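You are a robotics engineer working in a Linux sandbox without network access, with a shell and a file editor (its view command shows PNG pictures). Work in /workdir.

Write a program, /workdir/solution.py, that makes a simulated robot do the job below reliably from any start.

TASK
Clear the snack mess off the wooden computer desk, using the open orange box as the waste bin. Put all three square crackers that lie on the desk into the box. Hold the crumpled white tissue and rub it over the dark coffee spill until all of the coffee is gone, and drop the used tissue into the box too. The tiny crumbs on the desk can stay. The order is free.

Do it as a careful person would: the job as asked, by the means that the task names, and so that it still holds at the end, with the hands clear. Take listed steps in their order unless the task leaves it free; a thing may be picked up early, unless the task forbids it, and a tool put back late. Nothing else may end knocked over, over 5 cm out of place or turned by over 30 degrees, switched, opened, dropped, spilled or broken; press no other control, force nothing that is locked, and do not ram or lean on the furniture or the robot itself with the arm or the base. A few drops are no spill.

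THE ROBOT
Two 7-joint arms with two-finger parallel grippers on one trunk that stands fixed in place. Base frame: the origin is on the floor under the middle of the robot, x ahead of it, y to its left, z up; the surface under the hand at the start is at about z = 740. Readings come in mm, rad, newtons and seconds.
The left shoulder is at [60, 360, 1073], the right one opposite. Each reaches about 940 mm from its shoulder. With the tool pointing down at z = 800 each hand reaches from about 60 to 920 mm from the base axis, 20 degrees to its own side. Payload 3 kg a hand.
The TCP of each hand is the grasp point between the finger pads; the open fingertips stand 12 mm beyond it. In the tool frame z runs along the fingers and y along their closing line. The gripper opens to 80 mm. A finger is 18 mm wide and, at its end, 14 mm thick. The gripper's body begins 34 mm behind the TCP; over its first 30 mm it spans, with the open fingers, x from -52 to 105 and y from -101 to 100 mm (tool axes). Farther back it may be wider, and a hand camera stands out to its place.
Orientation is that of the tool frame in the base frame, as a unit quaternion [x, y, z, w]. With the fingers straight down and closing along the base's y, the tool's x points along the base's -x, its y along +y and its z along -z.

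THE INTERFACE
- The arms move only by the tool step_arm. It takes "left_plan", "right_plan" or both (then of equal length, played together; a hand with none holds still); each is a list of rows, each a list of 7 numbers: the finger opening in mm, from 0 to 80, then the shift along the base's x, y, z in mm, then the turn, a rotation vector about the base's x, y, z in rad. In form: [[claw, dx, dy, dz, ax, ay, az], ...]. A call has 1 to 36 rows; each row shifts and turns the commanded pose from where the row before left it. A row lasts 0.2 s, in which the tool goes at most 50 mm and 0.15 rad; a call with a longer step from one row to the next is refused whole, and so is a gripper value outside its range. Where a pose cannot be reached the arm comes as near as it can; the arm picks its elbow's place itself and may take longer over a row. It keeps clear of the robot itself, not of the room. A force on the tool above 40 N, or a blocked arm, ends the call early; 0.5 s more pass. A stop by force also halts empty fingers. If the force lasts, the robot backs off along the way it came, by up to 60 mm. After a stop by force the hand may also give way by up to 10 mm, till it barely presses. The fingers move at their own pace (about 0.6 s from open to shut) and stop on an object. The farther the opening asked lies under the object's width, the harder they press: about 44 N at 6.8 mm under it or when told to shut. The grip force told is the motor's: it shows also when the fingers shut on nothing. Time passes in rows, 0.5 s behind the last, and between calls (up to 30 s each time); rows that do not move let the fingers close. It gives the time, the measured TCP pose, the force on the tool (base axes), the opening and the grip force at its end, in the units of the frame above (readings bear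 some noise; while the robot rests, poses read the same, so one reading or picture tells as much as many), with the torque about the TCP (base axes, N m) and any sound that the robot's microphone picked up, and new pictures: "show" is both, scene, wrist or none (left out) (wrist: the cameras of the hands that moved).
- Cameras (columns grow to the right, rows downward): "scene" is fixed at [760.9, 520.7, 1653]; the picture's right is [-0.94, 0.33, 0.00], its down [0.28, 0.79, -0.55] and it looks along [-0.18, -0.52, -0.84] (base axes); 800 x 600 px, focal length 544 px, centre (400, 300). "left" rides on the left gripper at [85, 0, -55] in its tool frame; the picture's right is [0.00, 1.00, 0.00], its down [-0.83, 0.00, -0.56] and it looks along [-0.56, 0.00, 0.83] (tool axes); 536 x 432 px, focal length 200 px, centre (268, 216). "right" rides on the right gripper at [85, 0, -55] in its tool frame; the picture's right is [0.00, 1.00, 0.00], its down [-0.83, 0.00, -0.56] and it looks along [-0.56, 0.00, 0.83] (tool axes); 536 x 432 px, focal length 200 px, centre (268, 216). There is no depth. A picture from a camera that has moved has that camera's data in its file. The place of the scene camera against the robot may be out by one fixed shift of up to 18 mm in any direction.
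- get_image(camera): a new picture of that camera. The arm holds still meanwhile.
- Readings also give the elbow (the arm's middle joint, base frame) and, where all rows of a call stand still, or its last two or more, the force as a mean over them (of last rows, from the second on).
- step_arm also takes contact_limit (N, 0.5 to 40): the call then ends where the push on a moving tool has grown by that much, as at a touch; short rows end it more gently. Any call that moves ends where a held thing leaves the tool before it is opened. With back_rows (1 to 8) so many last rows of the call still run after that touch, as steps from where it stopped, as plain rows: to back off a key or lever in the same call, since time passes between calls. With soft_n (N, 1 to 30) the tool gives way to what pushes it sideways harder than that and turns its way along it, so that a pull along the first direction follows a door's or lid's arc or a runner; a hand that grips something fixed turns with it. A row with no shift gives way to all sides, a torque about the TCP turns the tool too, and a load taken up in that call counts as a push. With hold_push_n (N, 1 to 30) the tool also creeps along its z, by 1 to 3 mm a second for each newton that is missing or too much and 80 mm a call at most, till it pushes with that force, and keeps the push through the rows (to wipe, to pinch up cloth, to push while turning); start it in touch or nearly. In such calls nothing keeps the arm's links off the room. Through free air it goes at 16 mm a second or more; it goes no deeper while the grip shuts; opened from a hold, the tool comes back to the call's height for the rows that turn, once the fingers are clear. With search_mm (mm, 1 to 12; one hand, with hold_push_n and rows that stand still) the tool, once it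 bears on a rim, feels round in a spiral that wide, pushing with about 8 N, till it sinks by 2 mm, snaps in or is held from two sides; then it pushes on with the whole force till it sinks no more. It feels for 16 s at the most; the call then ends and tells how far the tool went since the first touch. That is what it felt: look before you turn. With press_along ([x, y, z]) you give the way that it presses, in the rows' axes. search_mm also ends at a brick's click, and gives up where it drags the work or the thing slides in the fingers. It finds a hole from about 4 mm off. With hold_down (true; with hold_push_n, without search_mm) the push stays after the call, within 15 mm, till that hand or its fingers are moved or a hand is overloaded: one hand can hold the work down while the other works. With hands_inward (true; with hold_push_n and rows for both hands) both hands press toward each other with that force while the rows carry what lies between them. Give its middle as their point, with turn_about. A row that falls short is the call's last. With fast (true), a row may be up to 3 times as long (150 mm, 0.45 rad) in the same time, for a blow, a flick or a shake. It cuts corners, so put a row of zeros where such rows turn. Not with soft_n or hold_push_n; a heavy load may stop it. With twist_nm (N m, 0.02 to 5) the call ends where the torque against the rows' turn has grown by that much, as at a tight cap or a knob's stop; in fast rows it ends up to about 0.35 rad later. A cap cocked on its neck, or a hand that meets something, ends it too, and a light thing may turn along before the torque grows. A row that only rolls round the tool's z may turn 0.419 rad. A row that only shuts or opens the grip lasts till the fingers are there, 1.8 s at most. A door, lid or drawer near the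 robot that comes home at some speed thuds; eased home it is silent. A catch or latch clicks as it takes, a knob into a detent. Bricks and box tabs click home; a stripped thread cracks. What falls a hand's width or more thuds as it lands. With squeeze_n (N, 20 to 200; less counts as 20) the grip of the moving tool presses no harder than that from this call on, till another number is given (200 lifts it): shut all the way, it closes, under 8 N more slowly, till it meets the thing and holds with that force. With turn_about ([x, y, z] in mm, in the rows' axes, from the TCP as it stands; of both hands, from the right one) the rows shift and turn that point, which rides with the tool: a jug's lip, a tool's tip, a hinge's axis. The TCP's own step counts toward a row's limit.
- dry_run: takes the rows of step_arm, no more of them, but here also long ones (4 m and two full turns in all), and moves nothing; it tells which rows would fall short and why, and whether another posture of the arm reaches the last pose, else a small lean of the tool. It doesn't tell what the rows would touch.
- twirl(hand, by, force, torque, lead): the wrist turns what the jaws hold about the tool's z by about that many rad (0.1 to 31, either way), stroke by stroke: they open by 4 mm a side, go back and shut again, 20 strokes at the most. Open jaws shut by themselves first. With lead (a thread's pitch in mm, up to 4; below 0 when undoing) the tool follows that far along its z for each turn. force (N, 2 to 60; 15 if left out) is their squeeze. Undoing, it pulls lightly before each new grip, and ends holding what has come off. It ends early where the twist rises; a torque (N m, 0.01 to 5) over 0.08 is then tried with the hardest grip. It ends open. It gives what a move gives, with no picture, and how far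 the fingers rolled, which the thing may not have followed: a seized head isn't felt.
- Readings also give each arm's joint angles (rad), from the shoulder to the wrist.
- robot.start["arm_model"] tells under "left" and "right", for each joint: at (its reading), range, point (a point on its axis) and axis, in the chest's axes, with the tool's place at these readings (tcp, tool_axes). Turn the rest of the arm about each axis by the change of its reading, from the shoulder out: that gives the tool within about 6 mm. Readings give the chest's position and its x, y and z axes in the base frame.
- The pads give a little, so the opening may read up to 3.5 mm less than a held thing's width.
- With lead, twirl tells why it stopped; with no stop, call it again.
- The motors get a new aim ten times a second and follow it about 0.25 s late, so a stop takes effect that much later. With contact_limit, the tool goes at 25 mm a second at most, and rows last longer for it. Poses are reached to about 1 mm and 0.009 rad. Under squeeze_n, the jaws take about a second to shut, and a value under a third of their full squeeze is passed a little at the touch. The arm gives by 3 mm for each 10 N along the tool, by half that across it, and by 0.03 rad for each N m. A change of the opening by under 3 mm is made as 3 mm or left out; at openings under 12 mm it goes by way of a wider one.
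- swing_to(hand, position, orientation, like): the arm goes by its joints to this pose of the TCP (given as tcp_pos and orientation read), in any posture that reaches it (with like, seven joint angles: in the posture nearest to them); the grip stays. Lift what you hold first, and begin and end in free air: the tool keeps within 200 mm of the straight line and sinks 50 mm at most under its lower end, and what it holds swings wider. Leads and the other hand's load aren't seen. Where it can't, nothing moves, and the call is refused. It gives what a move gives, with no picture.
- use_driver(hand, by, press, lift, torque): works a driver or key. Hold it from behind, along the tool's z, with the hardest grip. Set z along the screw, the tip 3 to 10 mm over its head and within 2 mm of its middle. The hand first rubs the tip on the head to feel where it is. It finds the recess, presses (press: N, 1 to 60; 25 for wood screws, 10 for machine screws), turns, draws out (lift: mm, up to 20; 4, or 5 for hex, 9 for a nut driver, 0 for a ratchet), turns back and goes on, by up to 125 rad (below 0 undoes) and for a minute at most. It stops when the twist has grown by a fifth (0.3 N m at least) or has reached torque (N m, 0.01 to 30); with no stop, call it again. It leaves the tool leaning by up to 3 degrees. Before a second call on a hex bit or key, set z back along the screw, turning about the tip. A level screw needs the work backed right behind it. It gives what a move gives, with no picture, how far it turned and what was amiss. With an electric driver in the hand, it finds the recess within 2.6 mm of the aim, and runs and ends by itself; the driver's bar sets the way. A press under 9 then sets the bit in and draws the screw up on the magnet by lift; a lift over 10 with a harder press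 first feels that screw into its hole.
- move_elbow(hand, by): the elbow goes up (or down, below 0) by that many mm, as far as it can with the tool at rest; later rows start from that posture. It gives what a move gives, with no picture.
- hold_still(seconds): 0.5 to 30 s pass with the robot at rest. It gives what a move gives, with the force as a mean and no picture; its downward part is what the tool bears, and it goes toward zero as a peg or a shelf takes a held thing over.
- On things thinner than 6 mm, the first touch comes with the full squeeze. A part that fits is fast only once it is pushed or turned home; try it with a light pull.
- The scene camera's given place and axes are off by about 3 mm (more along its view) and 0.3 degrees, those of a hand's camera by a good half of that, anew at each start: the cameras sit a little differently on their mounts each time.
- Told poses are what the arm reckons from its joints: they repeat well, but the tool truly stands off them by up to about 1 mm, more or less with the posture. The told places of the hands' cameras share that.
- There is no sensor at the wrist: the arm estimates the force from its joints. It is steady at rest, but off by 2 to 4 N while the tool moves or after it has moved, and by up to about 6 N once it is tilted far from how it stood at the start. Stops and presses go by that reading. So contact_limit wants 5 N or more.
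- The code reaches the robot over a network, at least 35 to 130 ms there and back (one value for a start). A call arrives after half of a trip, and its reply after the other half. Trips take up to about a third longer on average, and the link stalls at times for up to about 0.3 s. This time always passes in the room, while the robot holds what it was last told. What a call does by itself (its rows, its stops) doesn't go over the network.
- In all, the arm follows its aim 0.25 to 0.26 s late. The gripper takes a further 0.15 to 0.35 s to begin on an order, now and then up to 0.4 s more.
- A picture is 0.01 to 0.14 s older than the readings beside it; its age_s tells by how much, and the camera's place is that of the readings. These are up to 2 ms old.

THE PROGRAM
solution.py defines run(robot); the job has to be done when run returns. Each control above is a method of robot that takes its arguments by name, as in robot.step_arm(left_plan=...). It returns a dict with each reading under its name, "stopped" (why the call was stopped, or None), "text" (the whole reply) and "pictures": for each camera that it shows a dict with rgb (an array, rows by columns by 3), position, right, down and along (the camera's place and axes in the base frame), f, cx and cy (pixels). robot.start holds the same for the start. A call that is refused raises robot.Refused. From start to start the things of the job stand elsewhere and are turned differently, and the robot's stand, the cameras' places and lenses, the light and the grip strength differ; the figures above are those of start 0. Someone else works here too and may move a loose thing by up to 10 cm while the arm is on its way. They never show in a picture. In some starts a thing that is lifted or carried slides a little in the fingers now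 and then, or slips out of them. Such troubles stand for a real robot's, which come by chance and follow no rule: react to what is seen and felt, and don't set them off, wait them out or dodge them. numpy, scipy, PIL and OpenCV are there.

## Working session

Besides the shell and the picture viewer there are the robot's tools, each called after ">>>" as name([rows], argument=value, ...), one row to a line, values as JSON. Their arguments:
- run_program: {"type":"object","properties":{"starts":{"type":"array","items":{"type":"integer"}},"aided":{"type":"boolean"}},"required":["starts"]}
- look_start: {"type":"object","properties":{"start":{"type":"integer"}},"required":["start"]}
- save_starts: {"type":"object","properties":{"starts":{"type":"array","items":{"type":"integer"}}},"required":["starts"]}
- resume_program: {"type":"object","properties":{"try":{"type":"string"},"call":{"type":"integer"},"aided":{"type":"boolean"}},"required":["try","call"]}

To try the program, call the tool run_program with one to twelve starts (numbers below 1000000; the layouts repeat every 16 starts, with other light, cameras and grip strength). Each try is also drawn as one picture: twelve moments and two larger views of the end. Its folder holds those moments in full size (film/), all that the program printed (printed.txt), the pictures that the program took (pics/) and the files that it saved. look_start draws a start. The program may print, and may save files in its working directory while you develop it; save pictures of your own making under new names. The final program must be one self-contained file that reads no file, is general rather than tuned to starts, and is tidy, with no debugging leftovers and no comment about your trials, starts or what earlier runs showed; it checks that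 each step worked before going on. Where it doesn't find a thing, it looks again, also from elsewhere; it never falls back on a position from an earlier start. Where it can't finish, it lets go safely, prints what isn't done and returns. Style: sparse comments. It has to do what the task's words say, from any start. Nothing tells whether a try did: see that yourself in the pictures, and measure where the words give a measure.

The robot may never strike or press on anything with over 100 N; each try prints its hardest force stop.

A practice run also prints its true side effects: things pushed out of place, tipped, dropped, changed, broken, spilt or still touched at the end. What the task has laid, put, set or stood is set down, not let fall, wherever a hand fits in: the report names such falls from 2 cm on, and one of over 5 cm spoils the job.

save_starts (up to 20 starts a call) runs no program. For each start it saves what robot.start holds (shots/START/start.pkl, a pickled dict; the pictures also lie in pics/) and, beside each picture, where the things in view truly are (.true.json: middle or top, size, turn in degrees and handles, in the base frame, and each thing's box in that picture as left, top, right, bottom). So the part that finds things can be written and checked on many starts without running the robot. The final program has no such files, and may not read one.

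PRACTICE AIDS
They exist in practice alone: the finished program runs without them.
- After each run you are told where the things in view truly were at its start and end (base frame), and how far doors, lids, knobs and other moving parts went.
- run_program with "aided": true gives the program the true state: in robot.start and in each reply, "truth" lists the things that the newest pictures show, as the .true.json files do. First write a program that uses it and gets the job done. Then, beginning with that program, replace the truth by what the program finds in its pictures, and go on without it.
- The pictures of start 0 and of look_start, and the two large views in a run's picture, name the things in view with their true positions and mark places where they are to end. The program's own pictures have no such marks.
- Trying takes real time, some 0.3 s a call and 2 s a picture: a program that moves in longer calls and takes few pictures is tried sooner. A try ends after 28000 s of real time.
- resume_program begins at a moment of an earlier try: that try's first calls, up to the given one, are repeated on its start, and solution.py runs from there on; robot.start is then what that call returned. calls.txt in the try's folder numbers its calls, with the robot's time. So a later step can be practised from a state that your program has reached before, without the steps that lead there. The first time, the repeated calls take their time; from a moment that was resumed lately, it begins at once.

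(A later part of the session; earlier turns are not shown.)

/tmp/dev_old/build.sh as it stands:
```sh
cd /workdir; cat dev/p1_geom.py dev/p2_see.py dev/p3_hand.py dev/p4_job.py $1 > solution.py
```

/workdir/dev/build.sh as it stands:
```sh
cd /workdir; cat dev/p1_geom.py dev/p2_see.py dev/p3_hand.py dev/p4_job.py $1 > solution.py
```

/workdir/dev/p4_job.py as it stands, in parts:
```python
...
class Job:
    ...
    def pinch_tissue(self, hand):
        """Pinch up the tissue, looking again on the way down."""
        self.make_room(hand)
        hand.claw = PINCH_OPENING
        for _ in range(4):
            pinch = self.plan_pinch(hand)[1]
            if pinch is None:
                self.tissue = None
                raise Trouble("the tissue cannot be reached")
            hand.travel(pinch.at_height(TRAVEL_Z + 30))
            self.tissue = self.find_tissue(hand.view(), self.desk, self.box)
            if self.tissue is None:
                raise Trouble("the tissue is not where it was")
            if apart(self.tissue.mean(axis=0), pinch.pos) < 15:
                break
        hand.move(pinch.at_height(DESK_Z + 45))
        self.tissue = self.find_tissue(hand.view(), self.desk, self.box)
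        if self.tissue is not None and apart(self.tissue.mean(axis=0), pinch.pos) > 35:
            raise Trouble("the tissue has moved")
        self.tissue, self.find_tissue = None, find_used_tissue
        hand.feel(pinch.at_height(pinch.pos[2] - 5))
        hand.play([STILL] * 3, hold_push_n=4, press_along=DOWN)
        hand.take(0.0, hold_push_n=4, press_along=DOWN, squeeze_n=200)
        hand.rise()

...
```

```bash
cd /workdir && wc -l solution.py && cat solution.py | sed -n 1,520p
```

```text
1174 solution.py
"""Clear the desk: crackers into the box, wipe up the coffee, tissue into the box.

The right hand serves the box. The left hand wipes, and sets whatever the right
hand cannot reach down in the middle of the desk. Lengths are mm, angles rad.
"""
import functools
import itertools
from typing import NamedTuple

import cv2
import numpy as np
from scipy import ndimage, optimize
from scipy.spatial.transform import Rotation

DESK_Z = 740.0
FREE_DEPTH = 440.0  # from the desk's front edge to just before the monitor
WORK_AREA = (480.0, 1060.0, -480.0, 640.0)
CRACKERS = 3
CRACKER_SIZE = np.array([44.0, 44.0, 8.0])
HOLE_PITCH = 11.5
BOX_SIZE = np.array([311.0, 191.0, 116.0])
BOX_WALL = 3.0
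RIM_Z = DESK_Z + BOX_SIZE[2]
TRAVEL_Z, LOOK_Z = RIM_Z + 40.0, RIM_Z + 135.0
FINGERTIP = 12.0
FINGER_HALF_WIDTH = 9.0
GRASP_OPENING, PINCH_OPENING = 66.0, 60.0
GENTLE_OPENING = CRACKER_SIZE[0] - 2.5  # about 10 N; crackers are brittle
HAND_OFF_CENTRE = 27.0  # the camera makes the hand wider on one side
WRIST_REACH, WRIST_BACK, WRIST_OFFSET = 719.0, 207.0, 88.0
STILL = (0.0,) * 6
DOWN = [0, 0, -1]


class Trouble(Exception):
    """A step did not work; the hand must be freed and the desk looked at anew."""


def unit(angle):
    return np.array([np.cos(angle), np.sin(angle)])


def bearing(vector):
    return float(np.arctan2(vector[1], vector[0]))


def wrap(angle, period=2 * np.pi):
    return (angle + period / 2) % period - period / 2


def apart(a, b):
    return float(np.hypot(a[0] - b[0], a[1] - b[1]))


def about_z(angle):
    c, s = np.cos(angle), np.sin(angle)
    return np.array([[c, -s, 0.0], [s, c, 0.0], [0.0, 0.0, 1.0]])


def leaning(lean):
    return Rotation.from_rotvec([lean[1], -lean[0], 0.0]).as_matrix()


class Pose(NamedTuple):
    """Fingers down, turned by yaw, then leant by |lean| so that they point along lean."""
    pos: np.ndarray
    yaw: float = 0.0
    lean: np.ndarray = np.zeros(2)

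    @property
    def axes(self):
        return leaning(self.lean) @ about_z(self.yaw) @ np.diag([-1.0, 1.0, -1.0])

    def at_height(self, z):
        return self._replace(pos=np.array([self.pos[0], self.pos[1], z]))

    def over(self, xy):
        return self._replace(pos=np.array([xy[0], xy[1], self.pos[2]]))


class Block:
    """A cuboid."""

    def __init__(self, centre, size, axes=np.eye(3)):
        self.centre = np.array(centre, float)
        self.half = np.array(size, float) / 2
        self.axes = axes

    @classmethod
    def standing(cls, x, y, yaw, size, base=DESK_Z):
        return cls([x, y, base + size[2] / 2], size, about_z(yaw))

    @classmethod
    def spanning(cls, *spans):
        return cls(np.mean(spans, axis=1), np.ptp(spans, axis=1))

    @property
    def yaw(self):
        return bearing(self.axes[:, 0])

    def placed(self, pos, axes):
        return Block(pos + axes @ self.centre, 2 * self.half, axes @ self.axes)

    def local(self, points):
        return (points - self.centre) @ self.axes

    def distance(self, points):
        return np.linalg.norm(np.maximum(np.abs(self.local(points)) - self.half, 0), axis=-1)

    def hides(self, eye, points, margin):
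        start = self.local(eye)
        step = self.local(points) - start + 1e-9
        a, b = (-self.half - margin - start) / step, (self.half + margin - start) / step
        enter, leave = np.minimum(a, b).max(axis=-1), np.maximum(a, b).min(axis=-1)
        return (enter < leave) & (enter < 1) & (leave > 0)

    def outline(self, spacing=12.0):
        """Points round its two z faces."""
        x, y = (np.linspace(-h, h, int(2 * h / spacing) + 2) for h in self.half[:2])
        ring = [(a, b) for a in x for b in y[[0, -1]]] + [(a, b) for a in x[[0, -1]] for b in y[1:-1]]
        points = np.array([(a, b, z) for a, b in ring for z in (-self.half[2], self.half[2])])
        return points @ self.axes.T + self.centre


HAND_BODY = [Block.spanning((-23, 23), (-103, 103), (-105, -34)),
             Block.spanning((-53, -28), (-17, 17), (-80, -44)),
             Block.spanning((72, 95), (-13, 13), (-95, -49)),
             Block.spanning((95, 107), (-13, 13), (-80, -55)),
             Block.spanning((-32, 32), (-92, 92), (-145, -105)),
             Block.spanning((-45, 45), (-45, 45), (-160, -105))]
HAND_POINTS = np.vstack([block.outline() for block in HAND_BODY])


def finger_blocks(opening):
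    gap = opening / 2
    return [Block.spanning((-10, 10), side * np.array(y), z) for side in (1, -1)
            for y, z in (((gap, gap + 15), (-10, FINGERTIP)), ((gap + 3, gap + 28), (-34, -10)))]


@functools.lru_cache
def finger_points(opening):
    return np.vstack([block.outline() for block in finger_blocks(opening)])


def touch_height(tilt):
    """TCP height at which the fingertips meet the desk."""
    return DESK_Z + FINGERTIP * np.cos(tilt) + FINGER_HALF_WIDTH * abs(np.sin(tilt))


class Grid:
    """A level plane sampled in square cells; rows run along x, columns along y."""

    def __init__(self, area, z, cell):
        self.origin, self.cell = np.array([area[0], area[2]], float), cell
        x = area[0] + cell * np.arange(round((area[1] - area[0]) / cell))
        y = area[2] + cell * np.arange(round((area[3] - area[2]) / cell))
        self.points = np.stack(np.meshgrid(x, y, [z], indexing="ij"), axis=-1)[:, :, 0]

    @classmethod
    def around(cls, centre, radius, z, cell):
        return cls((centre[0] - radius, centre[0] + radius,
                    centre[1] - radius, centre[1] + radius), z, cell)

    def read(self, field, points):
        index = (np.asarray(points)[..., :2] - self.origin) / self.cell
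        values = ndimage.map_coordinates(field, index.reshape(-1, 2).T, order=1, mode="nearest")
        return values.reshape(index.shape[:-1])

    def kernel(self, radius, yaw):
        """Coordinates of a filter's cells along and across the direction yaw."""
        n = int(radius / self.cell)
        x, y = np.mgrid[-n:n + 1, -n:n + 1] * self.cell
        return x * np.cos(yaw) + y * np.sin(yaw), y * np.cos(yaw) - x * np.sin(yaw)

    def blobs(self, mask, thinnest):
        """Connected parts of a mask, largest first."""
        size = int(thinnest / self.cell) | 1
        disc = cv2.getStructuringElement(cv2.MORPH_ELLIPSE, (size, size))
        labels, count = ndimage.label(cv2.morphologyEx(mask.astype(np.uint8), cv2.MORPH_OPEN, disc))
        return sorted((labels == i + 1 for i in range(count)), key=np.sum, reverse=True)

    def area(self, mask):
        return float(mask.sum() * self.cell ** 2)

    def blur(self, field, width):
        return cv2.GaussianBlur(field.astype(np.float32), (0, 0), width / self.cell)

    def shifted(self, field, by):
        matrix = np.float32([[1, 0, -by[1] / self.cell], [0, 1, -by[0] / self.cell]])
        return cv2.warpAffine(field, matrix, field.shape[::-1], borderMode=cv2.BORDER_REPLICATE)

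    def peaks(self, score, threshold, spacing):
        """Points where a score peaks above a threshold, highest first."""
        while score.max() > threshold:
            spot = self.points[np.unravel_index(score.argmax(), score.shape)]
            score = score * (np.linalg.norm(self.points - spot, axis=-1) > spacing)
            yield spot

    def creases(self, light):
        """Local strength of edges in their weakest direction; wood grain runs only one way."""
        gx, gy = np.gradient(self.blur(light - self.blur(light, 6), 1.5), self.cell)
        xx, yy, xy = (self.blur(product, 9) for product in (gx * gx, gy * gy, gx * gy))
        return np.sqrt(np.maximum((xx + yy) / 2 - np.hypot((xx - yy) / 2, xy), 0))


def correlate(field, kernel):
    return cv2.filter2D(field.astype(np.float32), -1, kernel.astype(np.float32),
                        borderType=cv2.BORDER_CONSTANT)


def side_points(pose, halves, offset):
    """Points along the four sides of a rectangle; halves holds each side's distance."""
    sides = []
    for i in range(4):
        normal, along = unit(pose[2] + i * np.pi / 2), unit(pose[2] + (i + 1) * np.pi / 2)
        run = np.linspace(-0.85, 0.85, 40)[:, None] * halves[(i + 1) % 4] * along
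        sides.append(pose[:2] + (halves[i] + offset) * normal + run)
    return np.array(sides)


def best_fit(score, pose, shift, turn):
    simplex = np.vstack([pose, pose + np.diag([shift, shift, turn])])
    return optimize.minimize(lambda p: -score(p), pose, method="Nelder-Mead",
                             options=dict(initial_simplex=simplex, xatol=0.05, fatol=1e-3)).x


class View:
    """A picture as log colour ratios (red/green, green/blue, brightness) relative to the wood."""

    def __init__(self, picture, own_parts=()):
        self.focal = float(picture["f"])
        self.middle = np.array([picture["cx"], picture["cy"]], np.float32) - 0.5
        self.eye = np.array(picture["position"], np.float32)
        self.axes = np.array([picture[key] for key in ("right", "down", "along")], np.float32).T
        smooth = cv2.GaussianBlur(picture["rgb"].astype(np.float32), (0, 0), 0.7)
        red, green, blue = cv2.split(np.log(smooth + 3))
        self.colour = cv2.merge([red - green, green - blue, green])
        clear = np.ones(red.shape, np.uint8)
        for block in own_parts:
            pixels, depth = self.project(block.outline())
            cv2.fillConvexPoly(clear, cv2.convexHull(pixels[depth > 15].astype(np.int32)), 0)
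        self.clear = cv2.erode(clear, np.ones((7, 7)), borderValue=0)
        red, yellow, light, seen = self.sample(Grid(WORK_AREA, DESK_Z, 8).points, np.inf)
        wood = seen & (red > 0.1) & (red < 0.45) & (yellow > 0.38) & (yellow < 0.72) & (light > 3.8)
        if wood.sum() < 50:
            raise Trouble("the desk is not in view")
        self.colour -= np.float32([np.median(channel[wood]) for channel in (red, yellow, light)])

    def project(self, points):
        local = (points.astype(np.float32) - self.eye) @ self.axes
        depth = np.maximum(local[..., 2], 1e-3)
        return (self.middle + self.focal * local[..., :2] / depth[..., None]).clip(-2000, 3000), depth

    def sample(self, points, coarsest=4.0, box=None):
        """The colour ratios at a 2D array of points, and where pixels under coarsest mm show them."""
        pixels, depth = self.project(points)
        pixel_size = np.sqrt(depth ** 3 / np.maximum(self.eye[2] - points[..., 2], 1e-3)) / self.focal
        seen = cv2.remap(self.clear, pixels, None, cv2.INTER_NEAREST) > 0
        seen &= (depth > 1) & (pixel_size < coarsest)
        if box is not None:
            seen[seen] = ~box.hides(self.eye, points[seen], 4.0)
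        values = cv2.remap(self.colour, pixels, None, cv2.INTER_LINEAR)
        return values[..., 0], values[..., 1], values[..., 2], seen

    def shows(self, block, box):
        return bool(self.sample(block.outline()[None], 3.0, box)[3].all())


class Desk:
    """The desk top as the hull of the wood in wide views, and the dark things that stand on it."""

    def __init__(self, views, box):
        self.grid = Grid(WORK_AREA, DESK_Z, 4)
        wood, dark = np.zeros((2, *self.grid.points.shape[:2]), bool)
        for view in views:
            red, yellow, light, seen = view.sample(self.grid.points, 6.0, box)
            wood |= seen & (np.abs(red) < 0.15) & (yellow > -0.1) & (yellow < 0.3) & (light > -1.0)
            dark |= seen & (((light < -0.7) & (red + yellow < -0.3)) | ((light < -1.5) & (yellow < 0.3)))
        parts = self.grid.blobs(wood, 24)
        if not parts:
            raise Trouble("the desk top was not found")
        hull = cv2.convexHull(np.argwhere(parts[0])[:, ::-1].astype(np.int32))
        top = cv2.fillConvexPoly(np.zeros(wood.shape, np.uint8), hull, 1) > 0
        self.inset = ndimage.distance_transform_edt(top) * self.grid.cell
        self.front = self.grid.points[top][:, 0].min()
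        dark &= (self.inset > 8) & (self.grid.points[..., 0] > self.front + 40)
        dark = ndimage.binary_opening(dark, np.ones((2, 2)))
        self.room = ndimage.distance_transform_edt(~dark) * self.grid.cell if dark.any() else dark + 1e3

    def margin(self, points):
        return self.grid.read(self.inset, points)

    def clutter_distance(self, points):
        return self.grid.read(self.room, points)


def guess_box(view):
    """Where the rim's outline best matches what is orange."""
    area = (*WORK_AREA[:2], WORK_AREA[2] - 60, 240)
    red, _, light, seen = view.sample(Grid(area, RIM_Z, 2).points, 5.0)
    orange = np.clip(red / 0.3, 0, 1) * (seen & (light > -1.8))
    orange, grid = cv2.dilate(orange, np.ones((3, 3)))[::3, ::3], Grid(area, RIM_Z, 6)
    best, pose = -np.inf, None
    for yaw in np.radians(np.arange(0, 180, 3)):
        along, across = grid.kernel(192, yaw)
        outside = np.maximum(np.abs(along) - BOX_SIZE[0] / 2, np.abs(across) - BOX_SIZE[1] / 2)
        rim, inside = np.abs(outside + 1) < 4, np.abs(outside + 16) < 4
        match = correlate(orange, rim / rim.sum() - inside / inside.sum())
        cell = np.unravel_index(match.argmax(), match.shape)
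        if match[cell] > best:
            best, pose = match[cell], np.array([*grid.points[cell][:2], yaw])
    return pose


def fit_rim(view, guess):
    """The rim's best pose near a guess, and how well each of its sides shows there."""
    grid = Grid.around(guess, 210, RIM_Z, 1.5)
    red, _, light, seen = view.sample(grid.points, 5.0)
    field = np.where(seen, np.minimum(red, 0.6) + 0.25 * light, np.nan)
    halves = np.tile(BOX_SIZE[:2] - BOX_WALL, 2) / 2

    def showing(pose, shifts=0.0):
        rim, inside = (grid.read(field, side_points(pose, halves, offset) + shifts) for offset in (0.0, -5.5))
        return np.nan_to_num(np.tanh((rim - inside) / 0.1))

    shifts = np.array(list(itertools.product(np.arange(-14, 15, 2.0), repeat=2)))
    best, pose = -np.inf, None
    for yaw in guess[2] + np.radians(np.arange(-4, 5)):
        scores = showing(np.array([*guess[:2], yaw]), shifts[:, None, None]).mean(axis=(1, 2))
        if scores.max() > best:
            best, pose = scores.max(), np.array([*(guess[:2] + shifts[scores.argmax()]), yaw])
    pose = best_fit(lambda p: showing(p).mean(), pose, 1.0, 0.008)
    return pose, showing(pose).mean(axis=1)


def find_box(view, last):
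    """The box, if a long and a short side of its rim show, else None; last is where it stood before."""
    fits = [fit_rim(view, guess) for guess in (guess_box(view), np.array([*last.centre[:2], last.yaw]))]
    pose, sides = max(fits, key=lambda fit: fit[1].sum())
    shows = min(sides[::2].max(), sides[1::2].max()) > 0.5 and sides.sum() > 1.7
    return Block.standing(*pose, BOX_SIZE) if shows else None


def box_floor(view, box, margin):
    """A grid on the box's floor, its brightness, and its cells that are this far from the walls."""
    grid = Grid.around(box.centre, 180, DESK_Z + 12, 1.5)
    red, _, light, seen = view.sample(grid.points)
    inside = (np.abs(box.local(grid.points)[..., :2]) < box.half[:2] - margin).all(axis=-1)
    return grid, light + red, seen & inside


def find_binned(view, box):
    """Places of the crackers in the box, from their sharp outlines on its plain floor."""
    grid, light, inside = box_floor(view, box, BOX_WALL)
    edges = np.clip(light - grid.blur(light, 5), -0.08, 0.08) * inside
    half, score = CRACKER_SIZE[0] / 2, 0.0
    for yaw in np.radians(np.arange(0, 90, 7.5)):
        a, b = grid.kernel(40, yaw)
        sides = []
        for n, t in ((a, b), (-a, b), (b, a), (-b, a)):
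            inner, outer = ((np.abs(n - half - d) < 2) & (np.abs(t) < half - 2) for d in (-2.5, 2.5))
            sides.append(correlate(edges, inner / inner.sum() - outer / outer.sum()))
        score = np.maximum(score, np.sort(sides, axis=0)[:3].mean(axis=0))
    return list(grid.peaks(score * inside, 0.07, 30))


def crumpled_area(view, box):
    """How much of the box's floor is covered by creases."""
    grid, light, inside = box_floor(view, box, 15)
    return grid.area(inside & (grid.creases(light) > 0.012))


def crackers_by_holes(view, box):
    """Crackers near the camera, from the three rows of holes in their tops."""
    ahead = view.eye + view.axes[:, 2] * 0.6 * (view.eye[2] - DESK_Z)
    grid = Grid.around(ahead, 180, DESK_Z + CRACKER_SIZE[2], 1.0)
    _, _, light, seen = view.sample(grid.points, 1.8, box)
    light = grid.blur(light, 0.6)
    around = [grid.shifted(light, 2.8 * unit(a)) + grid.shifted(light, -2.8 * unit(a))
              for a in np.arange(8) * np.pi / 8]
    dots = np.clip(np.min(around, axis=0) / 2 - light, -0.02, 0.12) * seen
    wide = cv2.dilate(dots, np.ones((2, 2)))
    layout = HOLE_PITCH * np.array(list(itertools.product((-1, 0, 1), repeat=2)))

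    def holes(pose):
        return pose[:2] + layout @ about_z(pose[2])[:2, :2].T

    def faintest(values):
        return np.sort(values, axis=0)[:3].mean(axis=0)

    yaws, found = np.radians(np.arange(0, 90, 6)), []
    scores = [faintest([grid.shifted(wide, by) for by in holes(np.array([0, 0, yaw]))]) for yaw in yaws]
    for spot in grid.peaks(np.max(scores, axis=0), 0.018, 35):
        yaw = yaws[np.argmax([grid.read(score, spot) for score in scores])]
        pose = best_fit(lambda p: grid.read(dots, holes(p)).mean(), np.array([*spot[:2], yaw]), 0.7, 0.04)
        if faintest(grid.read(dots, holes(pose))) > 0.018:
            found.append(Block.standing(*pose, CRACKER_SIZE))
    return found


def square_scores(grid, field, usable):
    """How much a cracker-sized square at each cell stands out from all its four sides."""
    half, usable = CRACKER_SIZE[0] / 2, usable.astype(np.float32)

    def mean(kernel):
        cover = correlate(usable, kernel / kernel.sum())
        return correlate(field * usable, kernel / kernel.sum()) / np.maximum(cover, 0.2), cover

    scores = []
    for yaw in np.radians(np.arange(0, 90, 15)):
        a, b = grid.kernel(42, yaw)
        quarters = [mean((np.abs(a - i * half / 2) < half / 2 - 1) & (np.abs(b - j * half / 2) < half / 2 - 1))
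                    for i in (1, -1) for j in (1, -1)]
        inside, cover = np.array(quarters).swapaxes(0, 1)
        strips = np.sort([mean((np.abs(n - half - 8) < 4) & (np.abs(t) < half - 2))[0]
                          for n, t in ((a, b), (-a, b), (b, a), (-b, a))], axis=0)
        score = (inside.min(axis=0) + inside.mean(axis=0)) / 2 - 0.65 * strips[2] - 0.35 * strips[3]
        scores.append(score * (cover.min(axis=0) > 0.7))
    return np.max(scores, axis=0)


def crackers_by_colour(view, desk, box):
    """Crackers as squares that are a little yellower than any plank."""
    def measure(points):
        red, yellow, light, seen = view.sample(points, box=box)
        wet = ndimage.binary_dilation((red > 0.3) | (yellow > 0.62))
        usable = seen & ~wet & (light > -1.6) & (yellow > -0.16) & (desk.margin(points) > 0)
        return np.clip(yellow - 0.4 * red, -0.04, 0.2), usable

    area = (desk.front - 20, desk.front + FREE_DEPTH - 20, *WORK_AREA[2:])
    grid, found = Grid(area, DESK_Z + CRACKER_SIZE[2] / 2, 3), []
    for spot in grid.peaks(square_scores(grid, *measure(grid.points)), 0.07, 40):
        near = Grid.around(spot, 48, spot[2], 1)
        field = near.blur(np.multiply(*measure(near.points)), 1.3)
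        # Seen at a slant, the cracker's sides widen its outline.
        slant = (view.eye - spot)[:2] / (view.eye - spot)[2] * CRACKER_SIZE[2] / 2

        def edges(p):
            halves = [CRACKER_SIZE[0] / 2 + abs(unit(p[2] + i * np.pi / 2) @ slant) for i in range(4)]
            return (near.read(field, side_points(p, halves, -2.5))
                    - near.read(field, side_points(p, halves, 2.5))).mean()

        start = max((np.array([*spot[:2], yaw]) for yaw in np.radians(np.arange(0, 90, 10))), key=edges)
        pose = best_fit(edges, start, 2.0, 0.08)
        if edges(pose) > 0.05:
            found.append(Block.standing(*pose, CRACKER_SIZE))
    return found


def find_crackers(view, desk, box):
    """The crackers that lie on the desk."""
    found = []
    for cracker in crackers_by_holes(view, box) + crackers_by_colour(view, desk, box):
        on_desk = desk.margin(cracker.centre) > 0 and cracker.centre[0] < desk.front + FREE_DEPTH
        new = all(apart(cracker.centre, other.centre) > 30 for other in found)
        if on_desk and new and box.distance(cracker.centre) > 12:
            found.append(cracker)
    return found


def is_coffee(red, yellow, light):
    return (red > 0.17) & (yellow > 0.45) & (light < -0.4)


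def find_coffee(view, desk, box):
    """Points of the spill, a dark brown core with thinner coffee round it, or None."""
    grid = Grid(WORK_AREA, DESK_Z, 2)
    red, yellow, light, seen = view.sample(grid.points, box=box)
    seen &= (desk.margin(grid.points) > 4) & (box.distance(grid.points) > 12)
    seen &= desk.clutter_distance(grid.points) > 16
    for blob in grid.blobs(seen & (yellow > 0.16) & (light < -0.3), 14):
        if grid.area(blob) < 16000 and grid.area(blob & is_coffee(red, yellow, light)) > 300:
            return grid.points[blob][:, :2]
    return None


def find_film(view, other, centre, desk, box):
    """Points round the spill that are more coffee-coloured in one view than in the other."""
    grid = Grid.around(centre, 100, DESK_Z, 1.5)
    (_, yellow, _, seen), (_, other_yellow, _, other_seen) = (v.sample(grid.points, box=box) for v in (view, other))
    usable = seen & other_seen & (desk.margin(grid.points) > 12)
    if usable.mean() < 0.3:
        raise Trouble("the spill's place is not in view")
    change = yellow - other_yellow
    change = grid.blur(np.clip(change - np.median(change[usable]), -0.06, 0.2) * usable, 3.5)
    noise = 1.5 * np.median(np.abs(change[usable]))
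    stains = [blob for blob in grid.blobs(change > max(0.02, 3 * noise), 7) if grid.area(blob) > 120]
    return np.vstack([np.empty((0, 3))] + [grid.points[blob] for blob in stains])[:, :2]


def find_clean_tissue(view, desk, box):
    """Points of the white tissue on the desk, or None."""
    grid = Grid(WORK_AREA, DESK_Z + 6, 2)
    red, yellow, light, seen = view.sample(grid.points, 5.0, box)
    # Sheen makes wood pale too, but only at a low angle and without a sharp outline.
    steep = np.linalg.norm(grid.points - view.eye, axis=-1) < 2.2 * (view.eye[2] - DESK_Z)
    usable = seen & steep & (desk.margin(grid.points) > 8) & (box.distance(grid.points) > 3)
    usable &= (desk.clutter_distance(grid.points) > 0) & (light > -0.8)
    pale = -red - yellow
    slopes = [np.hypot(*np.gradient(grid.blur(field, 1.5), grid.cell)) for field in (pale, light / 2)]
    sharpness = ndimage.maximum_filter(np.hypot(*slopes), 5)
    for white in (pale > 0.2, pale > 0.33):
        for blob in grid.blobs(ndimage.binary_closing(white & usable, np.ones((3, 3))), 20):
            points = grid.points[blob][:, :2]
            outline = ndimage.binary_dilation(blob) & ~blob
            if (2500 < grid.area(blob) < 38000 and np.median(light[blob]) > -0.7
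                    and np.median(sharpness[outline]) > 0.018
                    and (desk.clutter_distance(grid.points[outline]) < 10).mean() < 0.25
                    and points[:, 1].mean() > box.centre[1] - box.half[1]):
                return points
    return None


def find_used_tissue(view, desk, box):
    """Points of the tissue on the desk, or None. Soaked, it has the wood's colour, but it is creased."""
    grid = Grid(WORK_AREA, DESK_Z + 10, 2)
    red, yellow, light, seen = view.sample(grid.points, 5.0, box)
    room = np.min([desk.margin(grid.points), box.distance(grid.points), desk.clutter_distance(grid.points)], axis=0)
    usable = seen & (room > 4) & (grid.points[..., 0] < desk.front + FREE_DEPTH - 40)
    usable = ndimage.distance_transform_edt(usable) * grid.cell > 16
```

```bash
cd /workdir && sed -i 's/apart(self.tissue.mean(axis=0), pinch.pos) > 35:/apart(self.tissue.mean(axis=0), pinch.pos) > 50:/' dev/p4_job.py && sh dev/build.sh && diff solution.py dev/final_c.py; cp solution.py dev/final_d.py; sed -n 520,900p solution.py
```

```text
1068c1068
<         if self.tissue is not None and apart(self.tissue.mean(axis=0), pinch.pos) > 50:
---
>         if self.tissue is not None and apart(self.tissue.mean(axis=0), pinch.pos) > 35:
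    usable = ndimage.distance_transform_edt(usable) * grid.cell > 16
    for blob in grid.blobs(ndimage.binary_fill_holes(usable & (grid.creases(light) > 0.007)), 30):
        points = grid.points[blob][:, :2]
        if (grid.area(blob) > 5000 and is_coffee(red, yellow, light)[blob].mean() < 0.15
                and points[:, 1].mean() > box.centre[1] - box.half[1]):
            return points
    return find_clean_tissue(view, desk, box)


def steps_between(start, goal, stride):
    """Rows of (shift, turn) from one pose to another."""
    shift = goal.pos - start.pos
    turn = abs(goal.yaw - start.yaw) + np.linalg.norm(goal.lean - start.lean)
    count = int(max(np.linalg.norm(shift) / stride, turn / 0.14)) + 1
    axes = [Pose(goal.pos, start.yaw + t * (goal.yaw - start.yaw),
                 start.lean + t * (goal.lean - start.lean)).axes for t in np.linspace(0, 1, count + 1)]
    return [(*(shift / count), *Rotation.from_matrix(b @ a.T).as_rotvec()) for a, b in itertools.pairwise(axes)]


class Hand:
    def __init__(self, robot, name):
        self.robot, self.name = robot, name
        self.side = 1 if name == "left" else -1
        self.shoulder = np.add(robot.start["arm_model"][name]["point"][1], robot.start["chest position"])
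        self.rest = Pose(np.array([520.0, 400.0 * self.side, 1020.0]))
        self.claw = 80.0
        self.taken_at = None
        self.read(robot.start)

    @property
    def holding(self):
        return self.taken_at is not None

    def read(self, reply):
        pos = np.array(reply[self.name + "_tcp_pos"], float)
        self.axes = Rotation.from_quat(reply[self.name + "_orientation"]).as_matrix()
        self.opening, self.squeeze = reply[self.name + "_opening"], reply[self.name + "_grip_force"]
        self.has_hold = self.opening > 0.6 and (self.claw == 0 or self.squeeze > 1.5)
        fingers = self.axes[:, 2]
        lean = np.arccos(np.clip(-fingers[2], -1, 1)) * unit(bearing(fingers))
        yaw = bearing(-(leaning(lean).T @ self.axes)[:, 0])
        # The last joint tells which way round the hand has turned.
        about = self.azimuth(pos) + self.side * reply[self.name + "_joint angles"][6]
        self.pose = Pose(pos, about + wrap(yaw - about), lean)

    def azimuth(self, pos):
        return bearing(pos[:2] - self.shoulder[:2])

    def yaws(self, pos, first, period):
        """All of first + k * period that the wrist can turn to at pos."""
        azimuth = self.azimuth(pos)
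        count = int(2 * np.pi / period) + 1
        yaws = wrap(first, period) + period * np.arange(-count, count + 1)
        return [yaw for yaw in yaws if -3.45 < self.side * (yaw - azimuth) < 1.85]

    def wrist(self, pos, axes):
        """Place of the wrist joint with the arm stretched toward the tool."""
        fingers = axes[:, 2]
        flange = pos - WRIST_BACK * fingers
        out = flange - self.shoulder
        out -= (out @ fingers) * fingers
        return flange - WRIST_OFFSET * out / np.linalg.norm(out)

    def slack(self, pose):
        return WRIST_REACH - np.linalg.norm(self.wrist(pose.pos, pose.axes) - self.shoulder)

    def within_reach(self, pose, slack=15):
        """The pose, drawn toward the shoulder as far as needed."""
        while self.slack(pose) < slack:
            pose = pose.over(pose.pos[:2] - 5 * unit(self.azimuth(pose.pos)))
        return pose

    def view(self, picture=None):
        picture = picture or self.robot.get_image(camera=self.name)["pictures"][self.name]
        parts = HAND_BODY[:1] + finger_blocks(self.opening)
        return View(picture, [block.placed(self.pose.pos, self.axes) for block in parts])

    def send(self, steps, **options):
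        rows = [[float(value) for value in (self.claw, *step)] for step in steps]
        try:
            reply = self.robot.step_arm(**{self.name + "_plan": rows}, **options)
        except self.robot.Refused as refusal:
            raise Trouble(f"a move was refused: {refusal}") from refusal
        self.read(reply)
        return reply["stopped"]

    def play(self, steps, **options):
        """Run rows, minding what is held; returns why they were cut short, or None."""
        for i in range(0, len(steps), 36):
            stopped = self.send(steps[i:i + 36], **options)
            if self.holding and (not self.has_hold or "left the tool" in (stopped or "")):
                self.send([STILL] * 3)
                if not self.has_hold:
                    self.taken_at = None
                    raise Trouble(f"the {self.name} hand lost what it held")
            if stopped:
                return stopped
        return None

    def is_at(self, goal, within):
        turn = Rotation.from_matrix(goal.axes @ self.axes.T).magnitude()
        return np.linalg.norm(goal.pos - self.pose.pos) < within and turn < within / 100

    def move(self, goal, stride=45.0):
        for _ in range(3):
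            stopped = self.play(steps_between(self.pose, goal, stride))
            if self.is_at(goal, 5):
                return
            if stopped and "force" in stopped:
                break
        raise Trouble(f"the {self.name} hand did not get where it was sent ({stopped})")

    def feel(self, goal):
        """Go down, creeping the last stretch, and stop at a touch; returns the way that is left."""
        for _ in range(4):
            before = self.pose.pos[2]
            near = goal.at_height(min(goal.pos[2] + 16, before))
            self.play(steps_between(self.pose, near, 45.0) + steps_between(near, goal, 0.8), contact_limit=6)
            left = self.pose.pos[2] - goal.pos[2]
            # The force reading wanders, so a touch counts only when it comes again at the same height.
            if left < 6.5 or before - self.pose.pos[2] < 3:
                break
            self.move(self.pose.at_height(self.pose.pos[2] + 1.5))
        return left

    def lift_off(self):
        """Rise until the hand no longer presses on what it touches; the arm is springy."""
        clear = self.pose.at_height(self.pose.pos[2] + 1.4)
        for _ in range(6):
            self.move(clear)
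            if self.pose.pos[2] > clear.pos[2] - 0.6:
                return
        raise Trouble(f"the {self.name} hand did not come clear of the desk")

    def rise(self, z=TRAVEL_Z):
        if self.pose.pos[2] < z - 5:
            self.move(self.within_reach(self.pose.at_height(z), 0), 35.0)

    def travel(self, goal):
        """Go to a pose by way of the free air above the box's rim."""
        if self.is_at(goal, 3):
            return
        self.rise()
        self.move(goal.at_height(max(goal.pos[2], TRAVEL_Z)))
        if goal.pos[2] < TRAVEL_Z:
            self.move(goal)

    def take(self, claw, **options):
        self.claw = claw
        self.send([STILL] * 2, **options)
        if not self.has_hold:
            raise Trouble(f"the {self.name} hand closed on nothing")
        self.taken_at = self.pose

    def release(self, claw):
        self.claw, self.taken_at = min(claw, 80.0), None
        self.send([STILL] * 2)

    def get_clear(self):
        """Put back what is held, open the fingers and rise."""
        if self.holding:
            if apart(self.pose.pos, self.taken_at.pos) > 5:
                self.travel(self.taken_at.at_height(DESK_Z + 45))
            self.feel(self.taken_at)
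        if self.holding or self.claw < PINCH_OPENING:
            self.release(GRASP_OPENING)
        self.rise()


def shortfall(value, wanted, scale):
    return (np.maximum(wanted - value, 0) / scale) ** 2


def cheapest(options, extra_cost):
    """Of (cost, pose) options, the one that is cheapest with extra_cost(pose) added."""
    best = (np.inf, None)
    for cost, pose in sorted(options, key=lambda option: option[0]):
        if cost >= best[0]:
            break
        cost += extra_cost(pose)
        if cost < best[0]:
            best = (cost, pose)
    return best


def zigzag(start, low, high, lane_axis):
    """Rows that sweep a rectangle in close lanes."""
    path = [start]
    for i, lane in enumerate(np.linspace(low[lane_axis], high[lane_axis], int((high - low)[lane_axis] / 12) + 2)):
        path += [np.where(np.arange(2) == lane_axis, lane, end) for end in ((high, low) if i % 2 else (low, high))]
    steps = []
    for a, b in itertools.pairwise(path):
        count = int(apart(a, b) / 16) + 1
        steps += [(*((b - a) / count), 0, 0, 0, 0)] * count
    return steps


class Job:
    def __init__(self, robot):
        self.robot = robot
        self.left, self.right = Hand(robot, "left"), Hand(robot, "right")
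        self.start_views = self.desk = self.box = self.coffee = self.tissue = None
        self.crackers, self.binned, self.misses = [], [], []
        self.delivered = 0
        self.spill_views, self.film = [], np.empty((0, 2))
        self.find_tissue, self.creases_before = find_clean_tissue, None

    def attempt(self, step, tries):
        """Repeat a step until it tells whether its part of the job is done."""
        for _ in range(tries):
            try:
                done = step()
                if done is not None:
                    return done
            except Trouble as trouble:
                print(f"Trying again: {trouble}.")
                self.free_hands()
        return False

    def free_hands(self):
        for hand in (self.left, self.right):
            for _ in range(2):
                try:
                    hand.get_clear()
                    break
                except Trouble as trouble:
                    print(f"While freeing the hand: {trouble}.")

    def make_room(self, hand):
        """Send the other hand out of this one's way; a load stays over the desk."""
        other = self.right if hand is self.left else self.left
        if other.holding:
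            other.travel(Pose(np.array([self.desk.front + 130, 450 * other.side, TRAVEL_Z + 40]), other.pose.yaw))
        elif other.side * other.pose.pos[1] < 330:
            other.travel(other.rest)

    # Looking

    def scene_view(self):
        self.make_room(self.left)
        self.make_room(self.right)
        return View(self.robot.get_image(camera="scene")["pictures"]["scene"])

    def wide_views(self):
        """Views of the desk from one place after another."""
        for hand, x, y, z in ((self.left, 670, 220, 1020), (self.right, 700, -40, 1000), (self.left, 780, 80, 960),
                              (self.left, 740, 420, 1000), (self.right, 800, -300, 1040)):
            self.make_room(hand)
            hand.travel(hand.within_reach(Pose(np.array([x, y, z], float))))
            yield hand.view()
        yield self.scene_view()

    def search(self, find):
        for view in self.wide_views():
            found = find(view, self.desk, self.box)
            if found is not None:
                return found
        return None

    def look_at_box(self):
        """Measure the box from above; returns the view of it."""
        hand, guess = self.right, (*self.box.centre[:2], self.box.yaw)
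        for z, closer in ((LOOK_Z, True), (LOOK_Z, True), (LOOK_Z + 80, False), (LOOK_Z + 40, True)):
            pos = np.array([*guess[:2], z])
            yaw = min(hand.yaws(pos, guess[2] + np.pi / 2, np.pi), key=lambda a: abs(a - hand.pose.yaw))
            self.make_room(hand)
            hand.travel(hand.within_reach(Pose(pos, yaw)))
            view = hand.view()
            box = find_box(view, self.box)
            if box is not None:
                self.box = box
                if apart(box.centre, pos) < 25:
                    return view
            guess = guess_box(view if closer or hand.holding else self.scene_view())
        raise Trouble("the box was not found")

    def look_at_spill(self):
        hand, centre = self.right, self.coffee.mean(axis=0)
        out = hand.azimuth(centre)
        self.make_room(hand)
        hand.travel(hand.within_reach(Pose(np.array([*centre, TRAVEL_Z]), out, 0.2 * unit(out))))
        return hand.view()

    def note_crackers(self, view):
        found = [new for new in find_crackers(view, self.desk, self.box) if view.shows(new, self.box)
                 or all(apart(old.centre, new.centre) > 45 for old in self.crackers)]
        unseen = [old for old in self.crackers if not view.shows(old, self.box)
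                  and all(apart(old.centre, new.centre) > 35 for new in found)]
        self.crackers = [cracker for cracker in found + unseen if self.missed(cracker) < 4]

    def missed(self, cracker):
        return sum(apart(cracker.centre, place) < 25 for place in self.misses)

    def survey(self):
        if self.start_views is None:
            self.start_views = [hand.view(self.robot.start["pictures"][hand.name]) for hand in (self.left, self.right)]
            self.box = Block.standing(*guess_box(self.start_views[1]), BOX_SIZE)
        self.look_at_box()
        view = next(self.wide_views())
        self.desk = Desk([view] + self.start_views, self.box)
        self.coffee = find_coffee(view, self.desk, self.box)
        self.tissue = self.find_tissue(view, self.desk, self.box)
        self.note_crackers(view)
        return True

    # Planning

    def risk(self, hand, pose, opening=0.0):
        """Cost of the hand standing in a pose: infinite out of reach or in collision."""
        slack = hand.slack(pose)
        if slack < 5:
            return np.inf
        axes = pose.axes
        body = pose.pos + HAND_POINTS @ axes.T
        tips = pose.pos + finger_points(opening) @ axes.T
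        box_gap = min(self.box.distance(body).min(), self.box.distance(tips).min(),
                      self.box.distance(hand.wrist(pose.pos, axes)) - 85)
        desk_gap = body[:, 2].min() - DESK_Z
        if box_gap < 5 or desk_gap < 6 or body[:, 0].max() > self.desk.front + FREE_DEPTH:
            return np.inf
        room = self.desk.clutter_distance(body[body[:, 2] < body[:, 2].min() + 70]).min()
        return (shortfall(slack, 25, 10) + shortfall(box_gap, 22, 7) + shortfall(desk_gap, 16, 7)
                + shortfall(room, 30, 8))

    def coffee_distance(self, points):
        if self.coffee is None:
            return np.inf
        return np.linalg.norm(np.atleast_2d(points)[:, None, :2] - self.coffee[::3], axis=-1).min()

    def plan_grasp(self, hand, cracker, steadiness=0.1):
        """The best way for a hand to take a cracker by its edges, with its cost."""
        others = [other for other in self.crackers if other is not cracker]
        now, options = hand.pose, []
        for face, skew, tilt, offset in itertools.product(
                hand.yaws(cracker.centre, cracker.yaw, np.pi / 2), np.radians([0, 6, -6, 12, -12, 18, -18]),
                np.radians(np.arange(-40, 41, 5)), (0, 6, -6, 11, -11)):
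            if hand.side * (face + skew - hand.azimuth(cracker.centre)) < -3.55:
                continue
            pose = Pose(np.array([*(cracker.centre[:2] + offset * unit(face)), touch_height(tilt) + 1]),
                        face + skew, tilt * unit(face + skew))
            change = abs(pose.yaw - now.yaw) + np.linalg.norm(pose.lean - now.lean)
            options.append(((skew / 0.14) ** 2 + (tilt / 0.4) ** 2 + (offset / 8) ** 2 + steadiness * change, pose))

        def extra(pose):
            cost = self.risk(hand, pose, GRASP_OPENING)
            if np.isfinite(cost):
                tips = pose.pos + finger_points(GRASP_OPENING) @ pose.axes.T
                cost += sum(shortfall(other.distance(tips).min(), 10, 3) for other in others)
                cost += 2 * shortfall(self.coffee_distance(tips[tips[:, 2] < DESK_Z + 10]), 6, 3)
            return cost
        return cheapest(options, extra)

    def plan_drag(self, hand, cracker):
        """The best way to set the shut fingers on top of a cracker, with its cost."""
        options = []
        for yaw, tilt, a, b in itertools.product(hand.yaws(cracker.centre, 0.0, np.pi / 12),
                                                 np.radians(np.arange(-50, 51, 10)), (0, 15, -15), (0, 15, -15)):
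            pose = Pose(cracker.centre + cracker.axes @ [a, b, 0], yaw, tilt * unit(yaw))
            cost = (tilt / 0.4) ** 2 + (np.hypot(a, b) / 12) ** 2 + 0.1 * abs(yaw - hand.pose.yaw)
            options.append((cost, pose.at_height(touch_height(tilt) + CRACKER_SIZE[2])))
        return cheapest(options, lambda pose: self.risk(hand, pose))

    def plan_pinch(self, hand):
        """The best way to pinch up the middle of the tissue, with its cost."""
        centre = self.tissue.mean(axis=0)
        long_side = bearing(np.linalg.svd(self.tissue - centre, full_matrices=False)[2][0])
        best_yaw, options = long_side + (0 if hand is self.left else np.pi / 2), []
        for yaw, tilt in itertools.product(hand.yaws(centre, best_yaw, np.pi / 8), np.radians(np.arange(-40, 41, 10))):
            cost = (wrap(yaw - best_yaw, np.pi) / 0.6) ** 2 + (tilt / 0.25) ** 2 + abs(yaw - hand.pose.yaw) / 4
            options.append((cost, Pose(np.array([*centre, touch_height(tilt) + 1]), yaw, tilt * unit(yaw))))
        return cheapest(options, lambda pose: self.risk(hand, pose, PINCH_OPENING))

    def plan_relay(self, hand, carry, radius):
        """Where to set a thing down, in the pose carry, so that the right hand gets it easily."""
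        spots = Grid((self.desk.front, self.desk.front + 330, -250, 300), carry.pos[2], 15).points.reshape(-1, 3)
        options = []
        for spot in spots[self.desk.margin(spots) > radius + 10]:
            cost = (shortfall(self.right.slack(Pose(spot)), 35, 15) + shortfall(self.box.distance(spot), 120, 18)
                    + shortfall(self.desk.margin(spot), radius + 40, 20) + apart(spot, carry.pos) / 400
                    + shortfall(self.coffee_distance(spot), 60, 10)
                    + sum(shortfall(apart(spot, other.centre), 90, 10) for other in self.crackers))
```

```bash
cd /workdir && sed -n 900,1174p solution.py
```

```text
                    + sum(shortfall(apart(spot, other.centre), 90, 10) for other in self.crackers))
            options.append((cost, carry.over(spot)))

        def extra(pose):
            on_the_way = [carry.over(xy) for xy in np.linspace(carry.pos, pose.pos, 7)[1:-1]]
            blocked = any(np.isinf(self.risk(hand, between, hand.opening)) for between in on_the_way)
            return np.inf if blocked else self.risk(hand, pose, GRASP_OPENING)

        goal = cheapest(options, extra)[1]
        if goal is None:
            raise Trouble("there is no free place in the middle of the desk")
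        return goal

    def plan_entry(self, height, keep_off):
        """Where the right hand lets go in the box, clear of the places keep_off; it only fits in lengthwise."""
        hand, box, options = self.right, self.box, []
        for yaw, along in itertools.product(hand.yaws(box.centre, box.yaw + np.pi / 2, np.pi), (-36, 0, 36)):
            pos = box.centre + np.array([*(along * unit(box.yaw) + HAND_OFF_CENTRE * unit(yaw)), 0])
            under = sum((np.abs(box.local(pos) - box.local(place))[:2] < (64, 48)).all() for place in keep_off)
            pos[2] = DESK_Z + BOX_WALL + height + CRACKER_SIZE[2] * (under > 0)
            cost = 2 * under + (along == 0) + abs(yaw - hand.pose.yaw) / 4
            options.append((cost, Pose(pos, yaw)))
        pose = cheapest(options, lambda p: shortfall(hand.slack(p), 25, 8))[1]
        if hand.slack(pose) < 2:
            raise Trouble("the box is out of reach")
        return pose

    # Handling

    def lower_into_box(self, height, beside_crackers):
        """Bring the right hand's load down into the box, the TCP that high above what lies there."""
        hand = self.right
        for _ in range(3):
            view = self.look_at_box()
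            entry = self.plan_entry(height, find_binned(view, self.box) if beside_crackers else [])
            hand.move(entry.at_height(LOOK_Z))
            hand.move(entry.at_height(TRAVEL_Z))
            if hand.feel(entry) < 14:
                return
            hand.rise(LOOK_Z)
        raise Trouble("the hand did not get into the box")

    def sight(self, hand, cracker, within):
        """The cracker as the hand's camera shows it now, from higher up if the hand's shadow hides it."""
        while True:
            self.note_crackers(hand.view())
            for seen in self.crackers:
                if apart(seen.centre, cracker.centre) < within:
                    return seen
            if hand.pose.pos[2] > TRAVEL_Z - 20:
                raise Trouble("the cracker is not where it was")
            hand.rise(hand.pose.pos[2] + 40)

    def pick_cracker(self, hand, cracker, grasp):
        """Take hold of a cracker, looking again on the way down."""
        hand.claw = GRASP_OPENING
        hand.travel(grasp.at_height(TRAVEL_Z))
        for z in (DESK_Z + 65, DESK_Z + 30):
            cracker = self.sight(hand, cracker, 25)
            grasp = self.plan_grasp(hand, cracker, steadiness=10)[1]
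            if grasp is None:
                raise Trouble("the cracker cannot be reached")
            if not hand.is_at(grasp.at_height(hand.pose.pos[2]), 15):
                hand.travel(grasp.at_height(TRAVEL_Z))
            hand.move(grasp.at_height(z), 30.0)
        cracker = self.sight(hand, cracker, 6)
        if hand.feel(grasp.at_height(grasp.pos[2] - 4)) > 7:
            raise Trouble("a finger came down on something")
        hand.lift_off()
        hand.take(GENTLE_OPENING, squeeze_n=20)
        if hand.squeeze > 15:
            width = hand.opening
            hand.release(width + 5)
            hand.take(width - 1.6)
        self.crackers.remove(cracker)
        return cracker, grasp

    def drag_cracker(self, hand, cracker, touch):
        """Slide a cracker that the fingers cannot get round toward the middle of the desk."""
        hand.claw = GRASP_OPENING
        hand.travel(touch.at_height(TRAVEL_Z))
        cracker = self.sight(hand, cracker, 8)
        self.crackers.remove(cracker)
        hand.claw = 4.0
        hand.move(touch.at_height(touch.pos[2] + 20), 30.0)
        way = self.plan_relay(hand, touch, 32).pos - touch.pos
        hand.feel(touch.at_height(touch.pos[2] - 5))
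        step = way * min(1, 50 / max(np.linalg.norm(way), 1)) / 12
        # A fixed depth, not a held push: a fingertip that slides off the edge must not drop.
        hand.play([(0, 0, -1, 0, 0, 0)] * 3 + [STILL] * 2 + [(*step, 0, 0, 0)] * 12)
        hand.rise()
        hand.release(GRASP_OPENING)
        self.note_crackers(hand.view())

    def carry_cracker(self, hand, cracker, grasp):
        """Take a cracker into the box, or to where the right hand gets it easily."""
        cracker, grasp = self.pick_cracker(hand, cracker, grasp)
        tilt = np.linalg.norm(grasp.lean)
        if hand is self.right and tilt < 0.4:
            self.lower_into_box(FINGERTIP + 3 + 30 * np.sin(tilt), beside_crackers=True)
            hand.lift_off()
            hand.release(hand.opening + 12)
            place = hand.pose.pos
            if all(apart(place, seen) > 30 for seen in find_binned(self.look_at_box(), self.box)):
                raise Trouble("the cracker is not seen where it was set down")
            self.delivered += 1
            return
        taken_at = hand.pose
        carry = taken_at.at_height(taken_at.pos[2] + 14)
        goal = self.plan_relay(hand, carry, 32)
        hand.move(carry, 20.0)
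        hand.move(goal, 30.0)
        hand.feel(goal.at_height(taken_at.pos[2]))
        hand.lift_off()
        hand.release(GRASP_OPENING)
        xy = cracker.centre[:2] + goal.pos[:2] - taken_at.pos[:2]
        self.crackers.append(Block.standing(*xy, cracker.yaw, CRACKER_SIZE))
        hand.rise()
        if hand is self.left:
            self.note_crackers(hand.view())

    def clear_crackers(self):
        """Bring the easiest cracker one step on."""
        if not self.crackers:
            if max(len(find_binned(self.look_at_box(), self.box)), self.delivered) >= CRACKERS:
                return True
            for view in self.wide_views():
                self.note_crackers(view)
                if self.crackers:
                    break
            else:
                return False
        plans = []
        for planner, action, effort in ((self.plan_grasp, self.carry_cracker, 0),
                                        (self.plan_drag, self.drag_cracker, 12)):
            for cracker, hand in itertools.product(self.crackers, (self.right, self.left)):
                if all(plan[0] > effort for plan in plans) or not effort:
                    cost, pose = planner(hand, cracker)
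                    cost += effort + 3 * (hand is self.left) + 5 * self.missed(cracker)
                    plans.append((cost, action, hand, cracker, pose))
        _, action, hand, cracker, pose = min(plans, key=lambda plan: plan[0])
        self.misses.append(cracker.centre)
        if pose is None:
            self.crackers.remove(cracker)
            raise Trouble("a cracker is out of reach")
        self.make_room(hand)
        action(hand, cracker, pose)
        if action == self.carry_cracker:
            self.misses.pop()
        return None

    def pinch_tissue(self, hand):
        """Pinch up the tissue, looking again on the way down."""
        self.make_room(hand)
        hand.claw = PINCH_OPENING
        for _ in range(4):
            pinch = self.plan_pinch(hand)[1]
            if pinch is None:
                self.tissue = None
                raise Trouble("the tissue cannot be reached")
            hand.travel(pinch.at_height(TRAVEL_Z + 30))
            self.tissue = self.find_tissue(hand.view(), self.desk, self.box)
            if self.tissue is None:
                raise Trouble("the tissue is not where it was")
            if apart(self.tissue.mean(axis=0), pinch.pos) < 15:
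                break
        hand.move(pinch.at_height(DESK_Z + 45))
        self.tissue = self.find_tissue(hand.view(), self.desk, self.box)
        if self.tissue is not None and apart(self.tissue.mean(axis=0), pinch.pos) > 50:
            raise Trouble("the tissue has moved")
        self.tissue, self.find_tissue = None, find_used_tissue
        hand.feel(pinch.at_height(pinch.pos[2] - 5))
        hand.play([STILL] * 3, hold_push_n=4, press_along=DOWN)
        hand.take(0.0, hold_push_n=4, press_along=DOWN, squeeze_n=200)
        hand.rise()

    def rub(self, points, turn):
        """Rub the held tissue over an area, crosswise to the turn before."""
        hand, margin = self.left, min(12 + 5 * turn, 22)
        low, high = points.min(axis=0) - margin, points.max(axis=0) + margin
        centre, corners = (low + high) / 2, list(itertools.product(*zip(low, high)))
        options = [((tilt / 0.2) ** 2 + abs(yaw - hand.pose.yaw) / 2,
                    Pose(np.array([*centre, touch_height(tilt) + 1]), yaw, tilt * unit(hand.azimuth(centre))))
                   for yaw in hand.yaws(centre, hand.pose.yaw, np.pi / 6) for tilt in (0, 0.1, 0.2, 0.3, 0.4)]
        pose = cheapest(options, lambda p: max(self.risk(hand, p.over(corner)) for corner in corners))[1]
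        if pose is None:
            self.film = self.film[:0]
            raise Trouble("the spill cannot be reached")
        self.make_room(hand)
        hand.travel(pose.at_height(DESK_Z + 35))
        hand.feel(pose.at_height(pose.pos[2] - 5))
        stopped = hand.play(zigzag(hand.pose.pos[:2], low, high, turn % 2), hold_push_n=6, press_along=DOWN)
        on_desk = hand.pose.pos[2] < pose.pos[2] + 8
        hand.rise()
        return on_desk and not stopped

    def wipe(self):
        """Rub once more; the spill is gone when that takes up nothing and no film shows."""
        if self.coffee is None:
            self.coffee = self.search(find_coffee)
            if self.coffee is None:
                return False
        if not self.left.holding:
            if self.tissue is None:
                self.tissue = self.search(self.find_tissue)
            if self.tissue is None:
                return False
            self.pinch_tissue(self.left)
        if not self.spill_views:
            self.spill_views.append(self.look_at_spill())
            closer = find_coffee(self.spill_views[0], self.desk, self.box)
            self.coffee = self.coffee if closer is None else closer
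            self.spill_views[0] = self.look_at_spill()
        if not self.rub(np.vstack([self.coffee, self.film]), len(self.spill_views) - 1):
            return None
        view, centre = self.look_at_spill(), self.coffee.mean(axis=0)
        self.film = find_film(view, self.spill_views[0], centre, self.desk, self.box)
        taken_up = find_film(self.spill_views[-1], view, centre, self.desk, self.box)
        self.spill_views.append(view)
        clean = len(self.film) + len(taken_up) == 0 and find_coffee(view, self.desk, self.box) is None
        return True if clean else None

    def lay_tissue_down(self):
        hand = self.left
        self.make_room(hand)
        start = hand.within_reach(Pose(np.array([self.desk.front + 130, 200, DESK_Z + 16]), hand.pose.yaw))
        hand.travel(self.plan_relay(hand, start, 80).at_height(DESK_Z + 20))
        hand.release(80.0)
        hand.rise(TRAVEL_Z + 30)
        self.tissue = self.find_tissue(hand.view(), self.desk, self.box)

    def bin_tissue(self):
        """Bring the used tissue one step on toward the box."""
        self.coffee = None
        if self.creases_before is None:
            self.creases_before = crumpled_area(self.look_at_box(), self.box)
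        if self.left.holding:
            self.lay_tissue_down()
        if self.tissue is None:
            self.tissue = self.search(self.find_tissue)
        if self.tissue is None:
            return crumpled_area(self.look_at_box(), self.box) > self.creases_before + 1500
        if self.plan_pinch(self.right)[0] > self.plan_pinch(self.left)[0] + 6:
            self.pinch_tissue(self.left)
            return None
        self.pinch_tissue(self.right)
        self.right.rise(LOOK_Z)
        self.lower_into_box(45.0, beside_crackers=False)
        self.right.release(80.0)
        self.right.rise(LOOK_Z)
        return True if crumpled_area(self.look_at_box(), self.box) > self.creases_before + 1500 else None

    def finish(self):
        self.free_hands()
        for hand in (self.left, self.right):
            hand.travel(hand.rest)
        return True


def run(robot):
    job = Job(robot)
    crackers = coffee = tissue = False
    if job.attempt(job.survey, 3):
        crackers = job.attempt(job.clear_crackers, 24)
        coffee = job.attempt(job.wipe, 8)
        tissue = job.attempt(job.bin_tissue, 8)
        if not crackers:
            job.misses.clear()
            crackers = job.attempt(job.clear_crackers, 8)
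    job.attempt(job.finish, 2)
    for done, what in ((crackers, "not all three crackers were seen in the box"),
                       (coffee, "the coffee was not seen to be gone"),
                       (tissue, "the tissue was not seen in the box")):
        if not done:
            print(f"Not done: {what}.")
```

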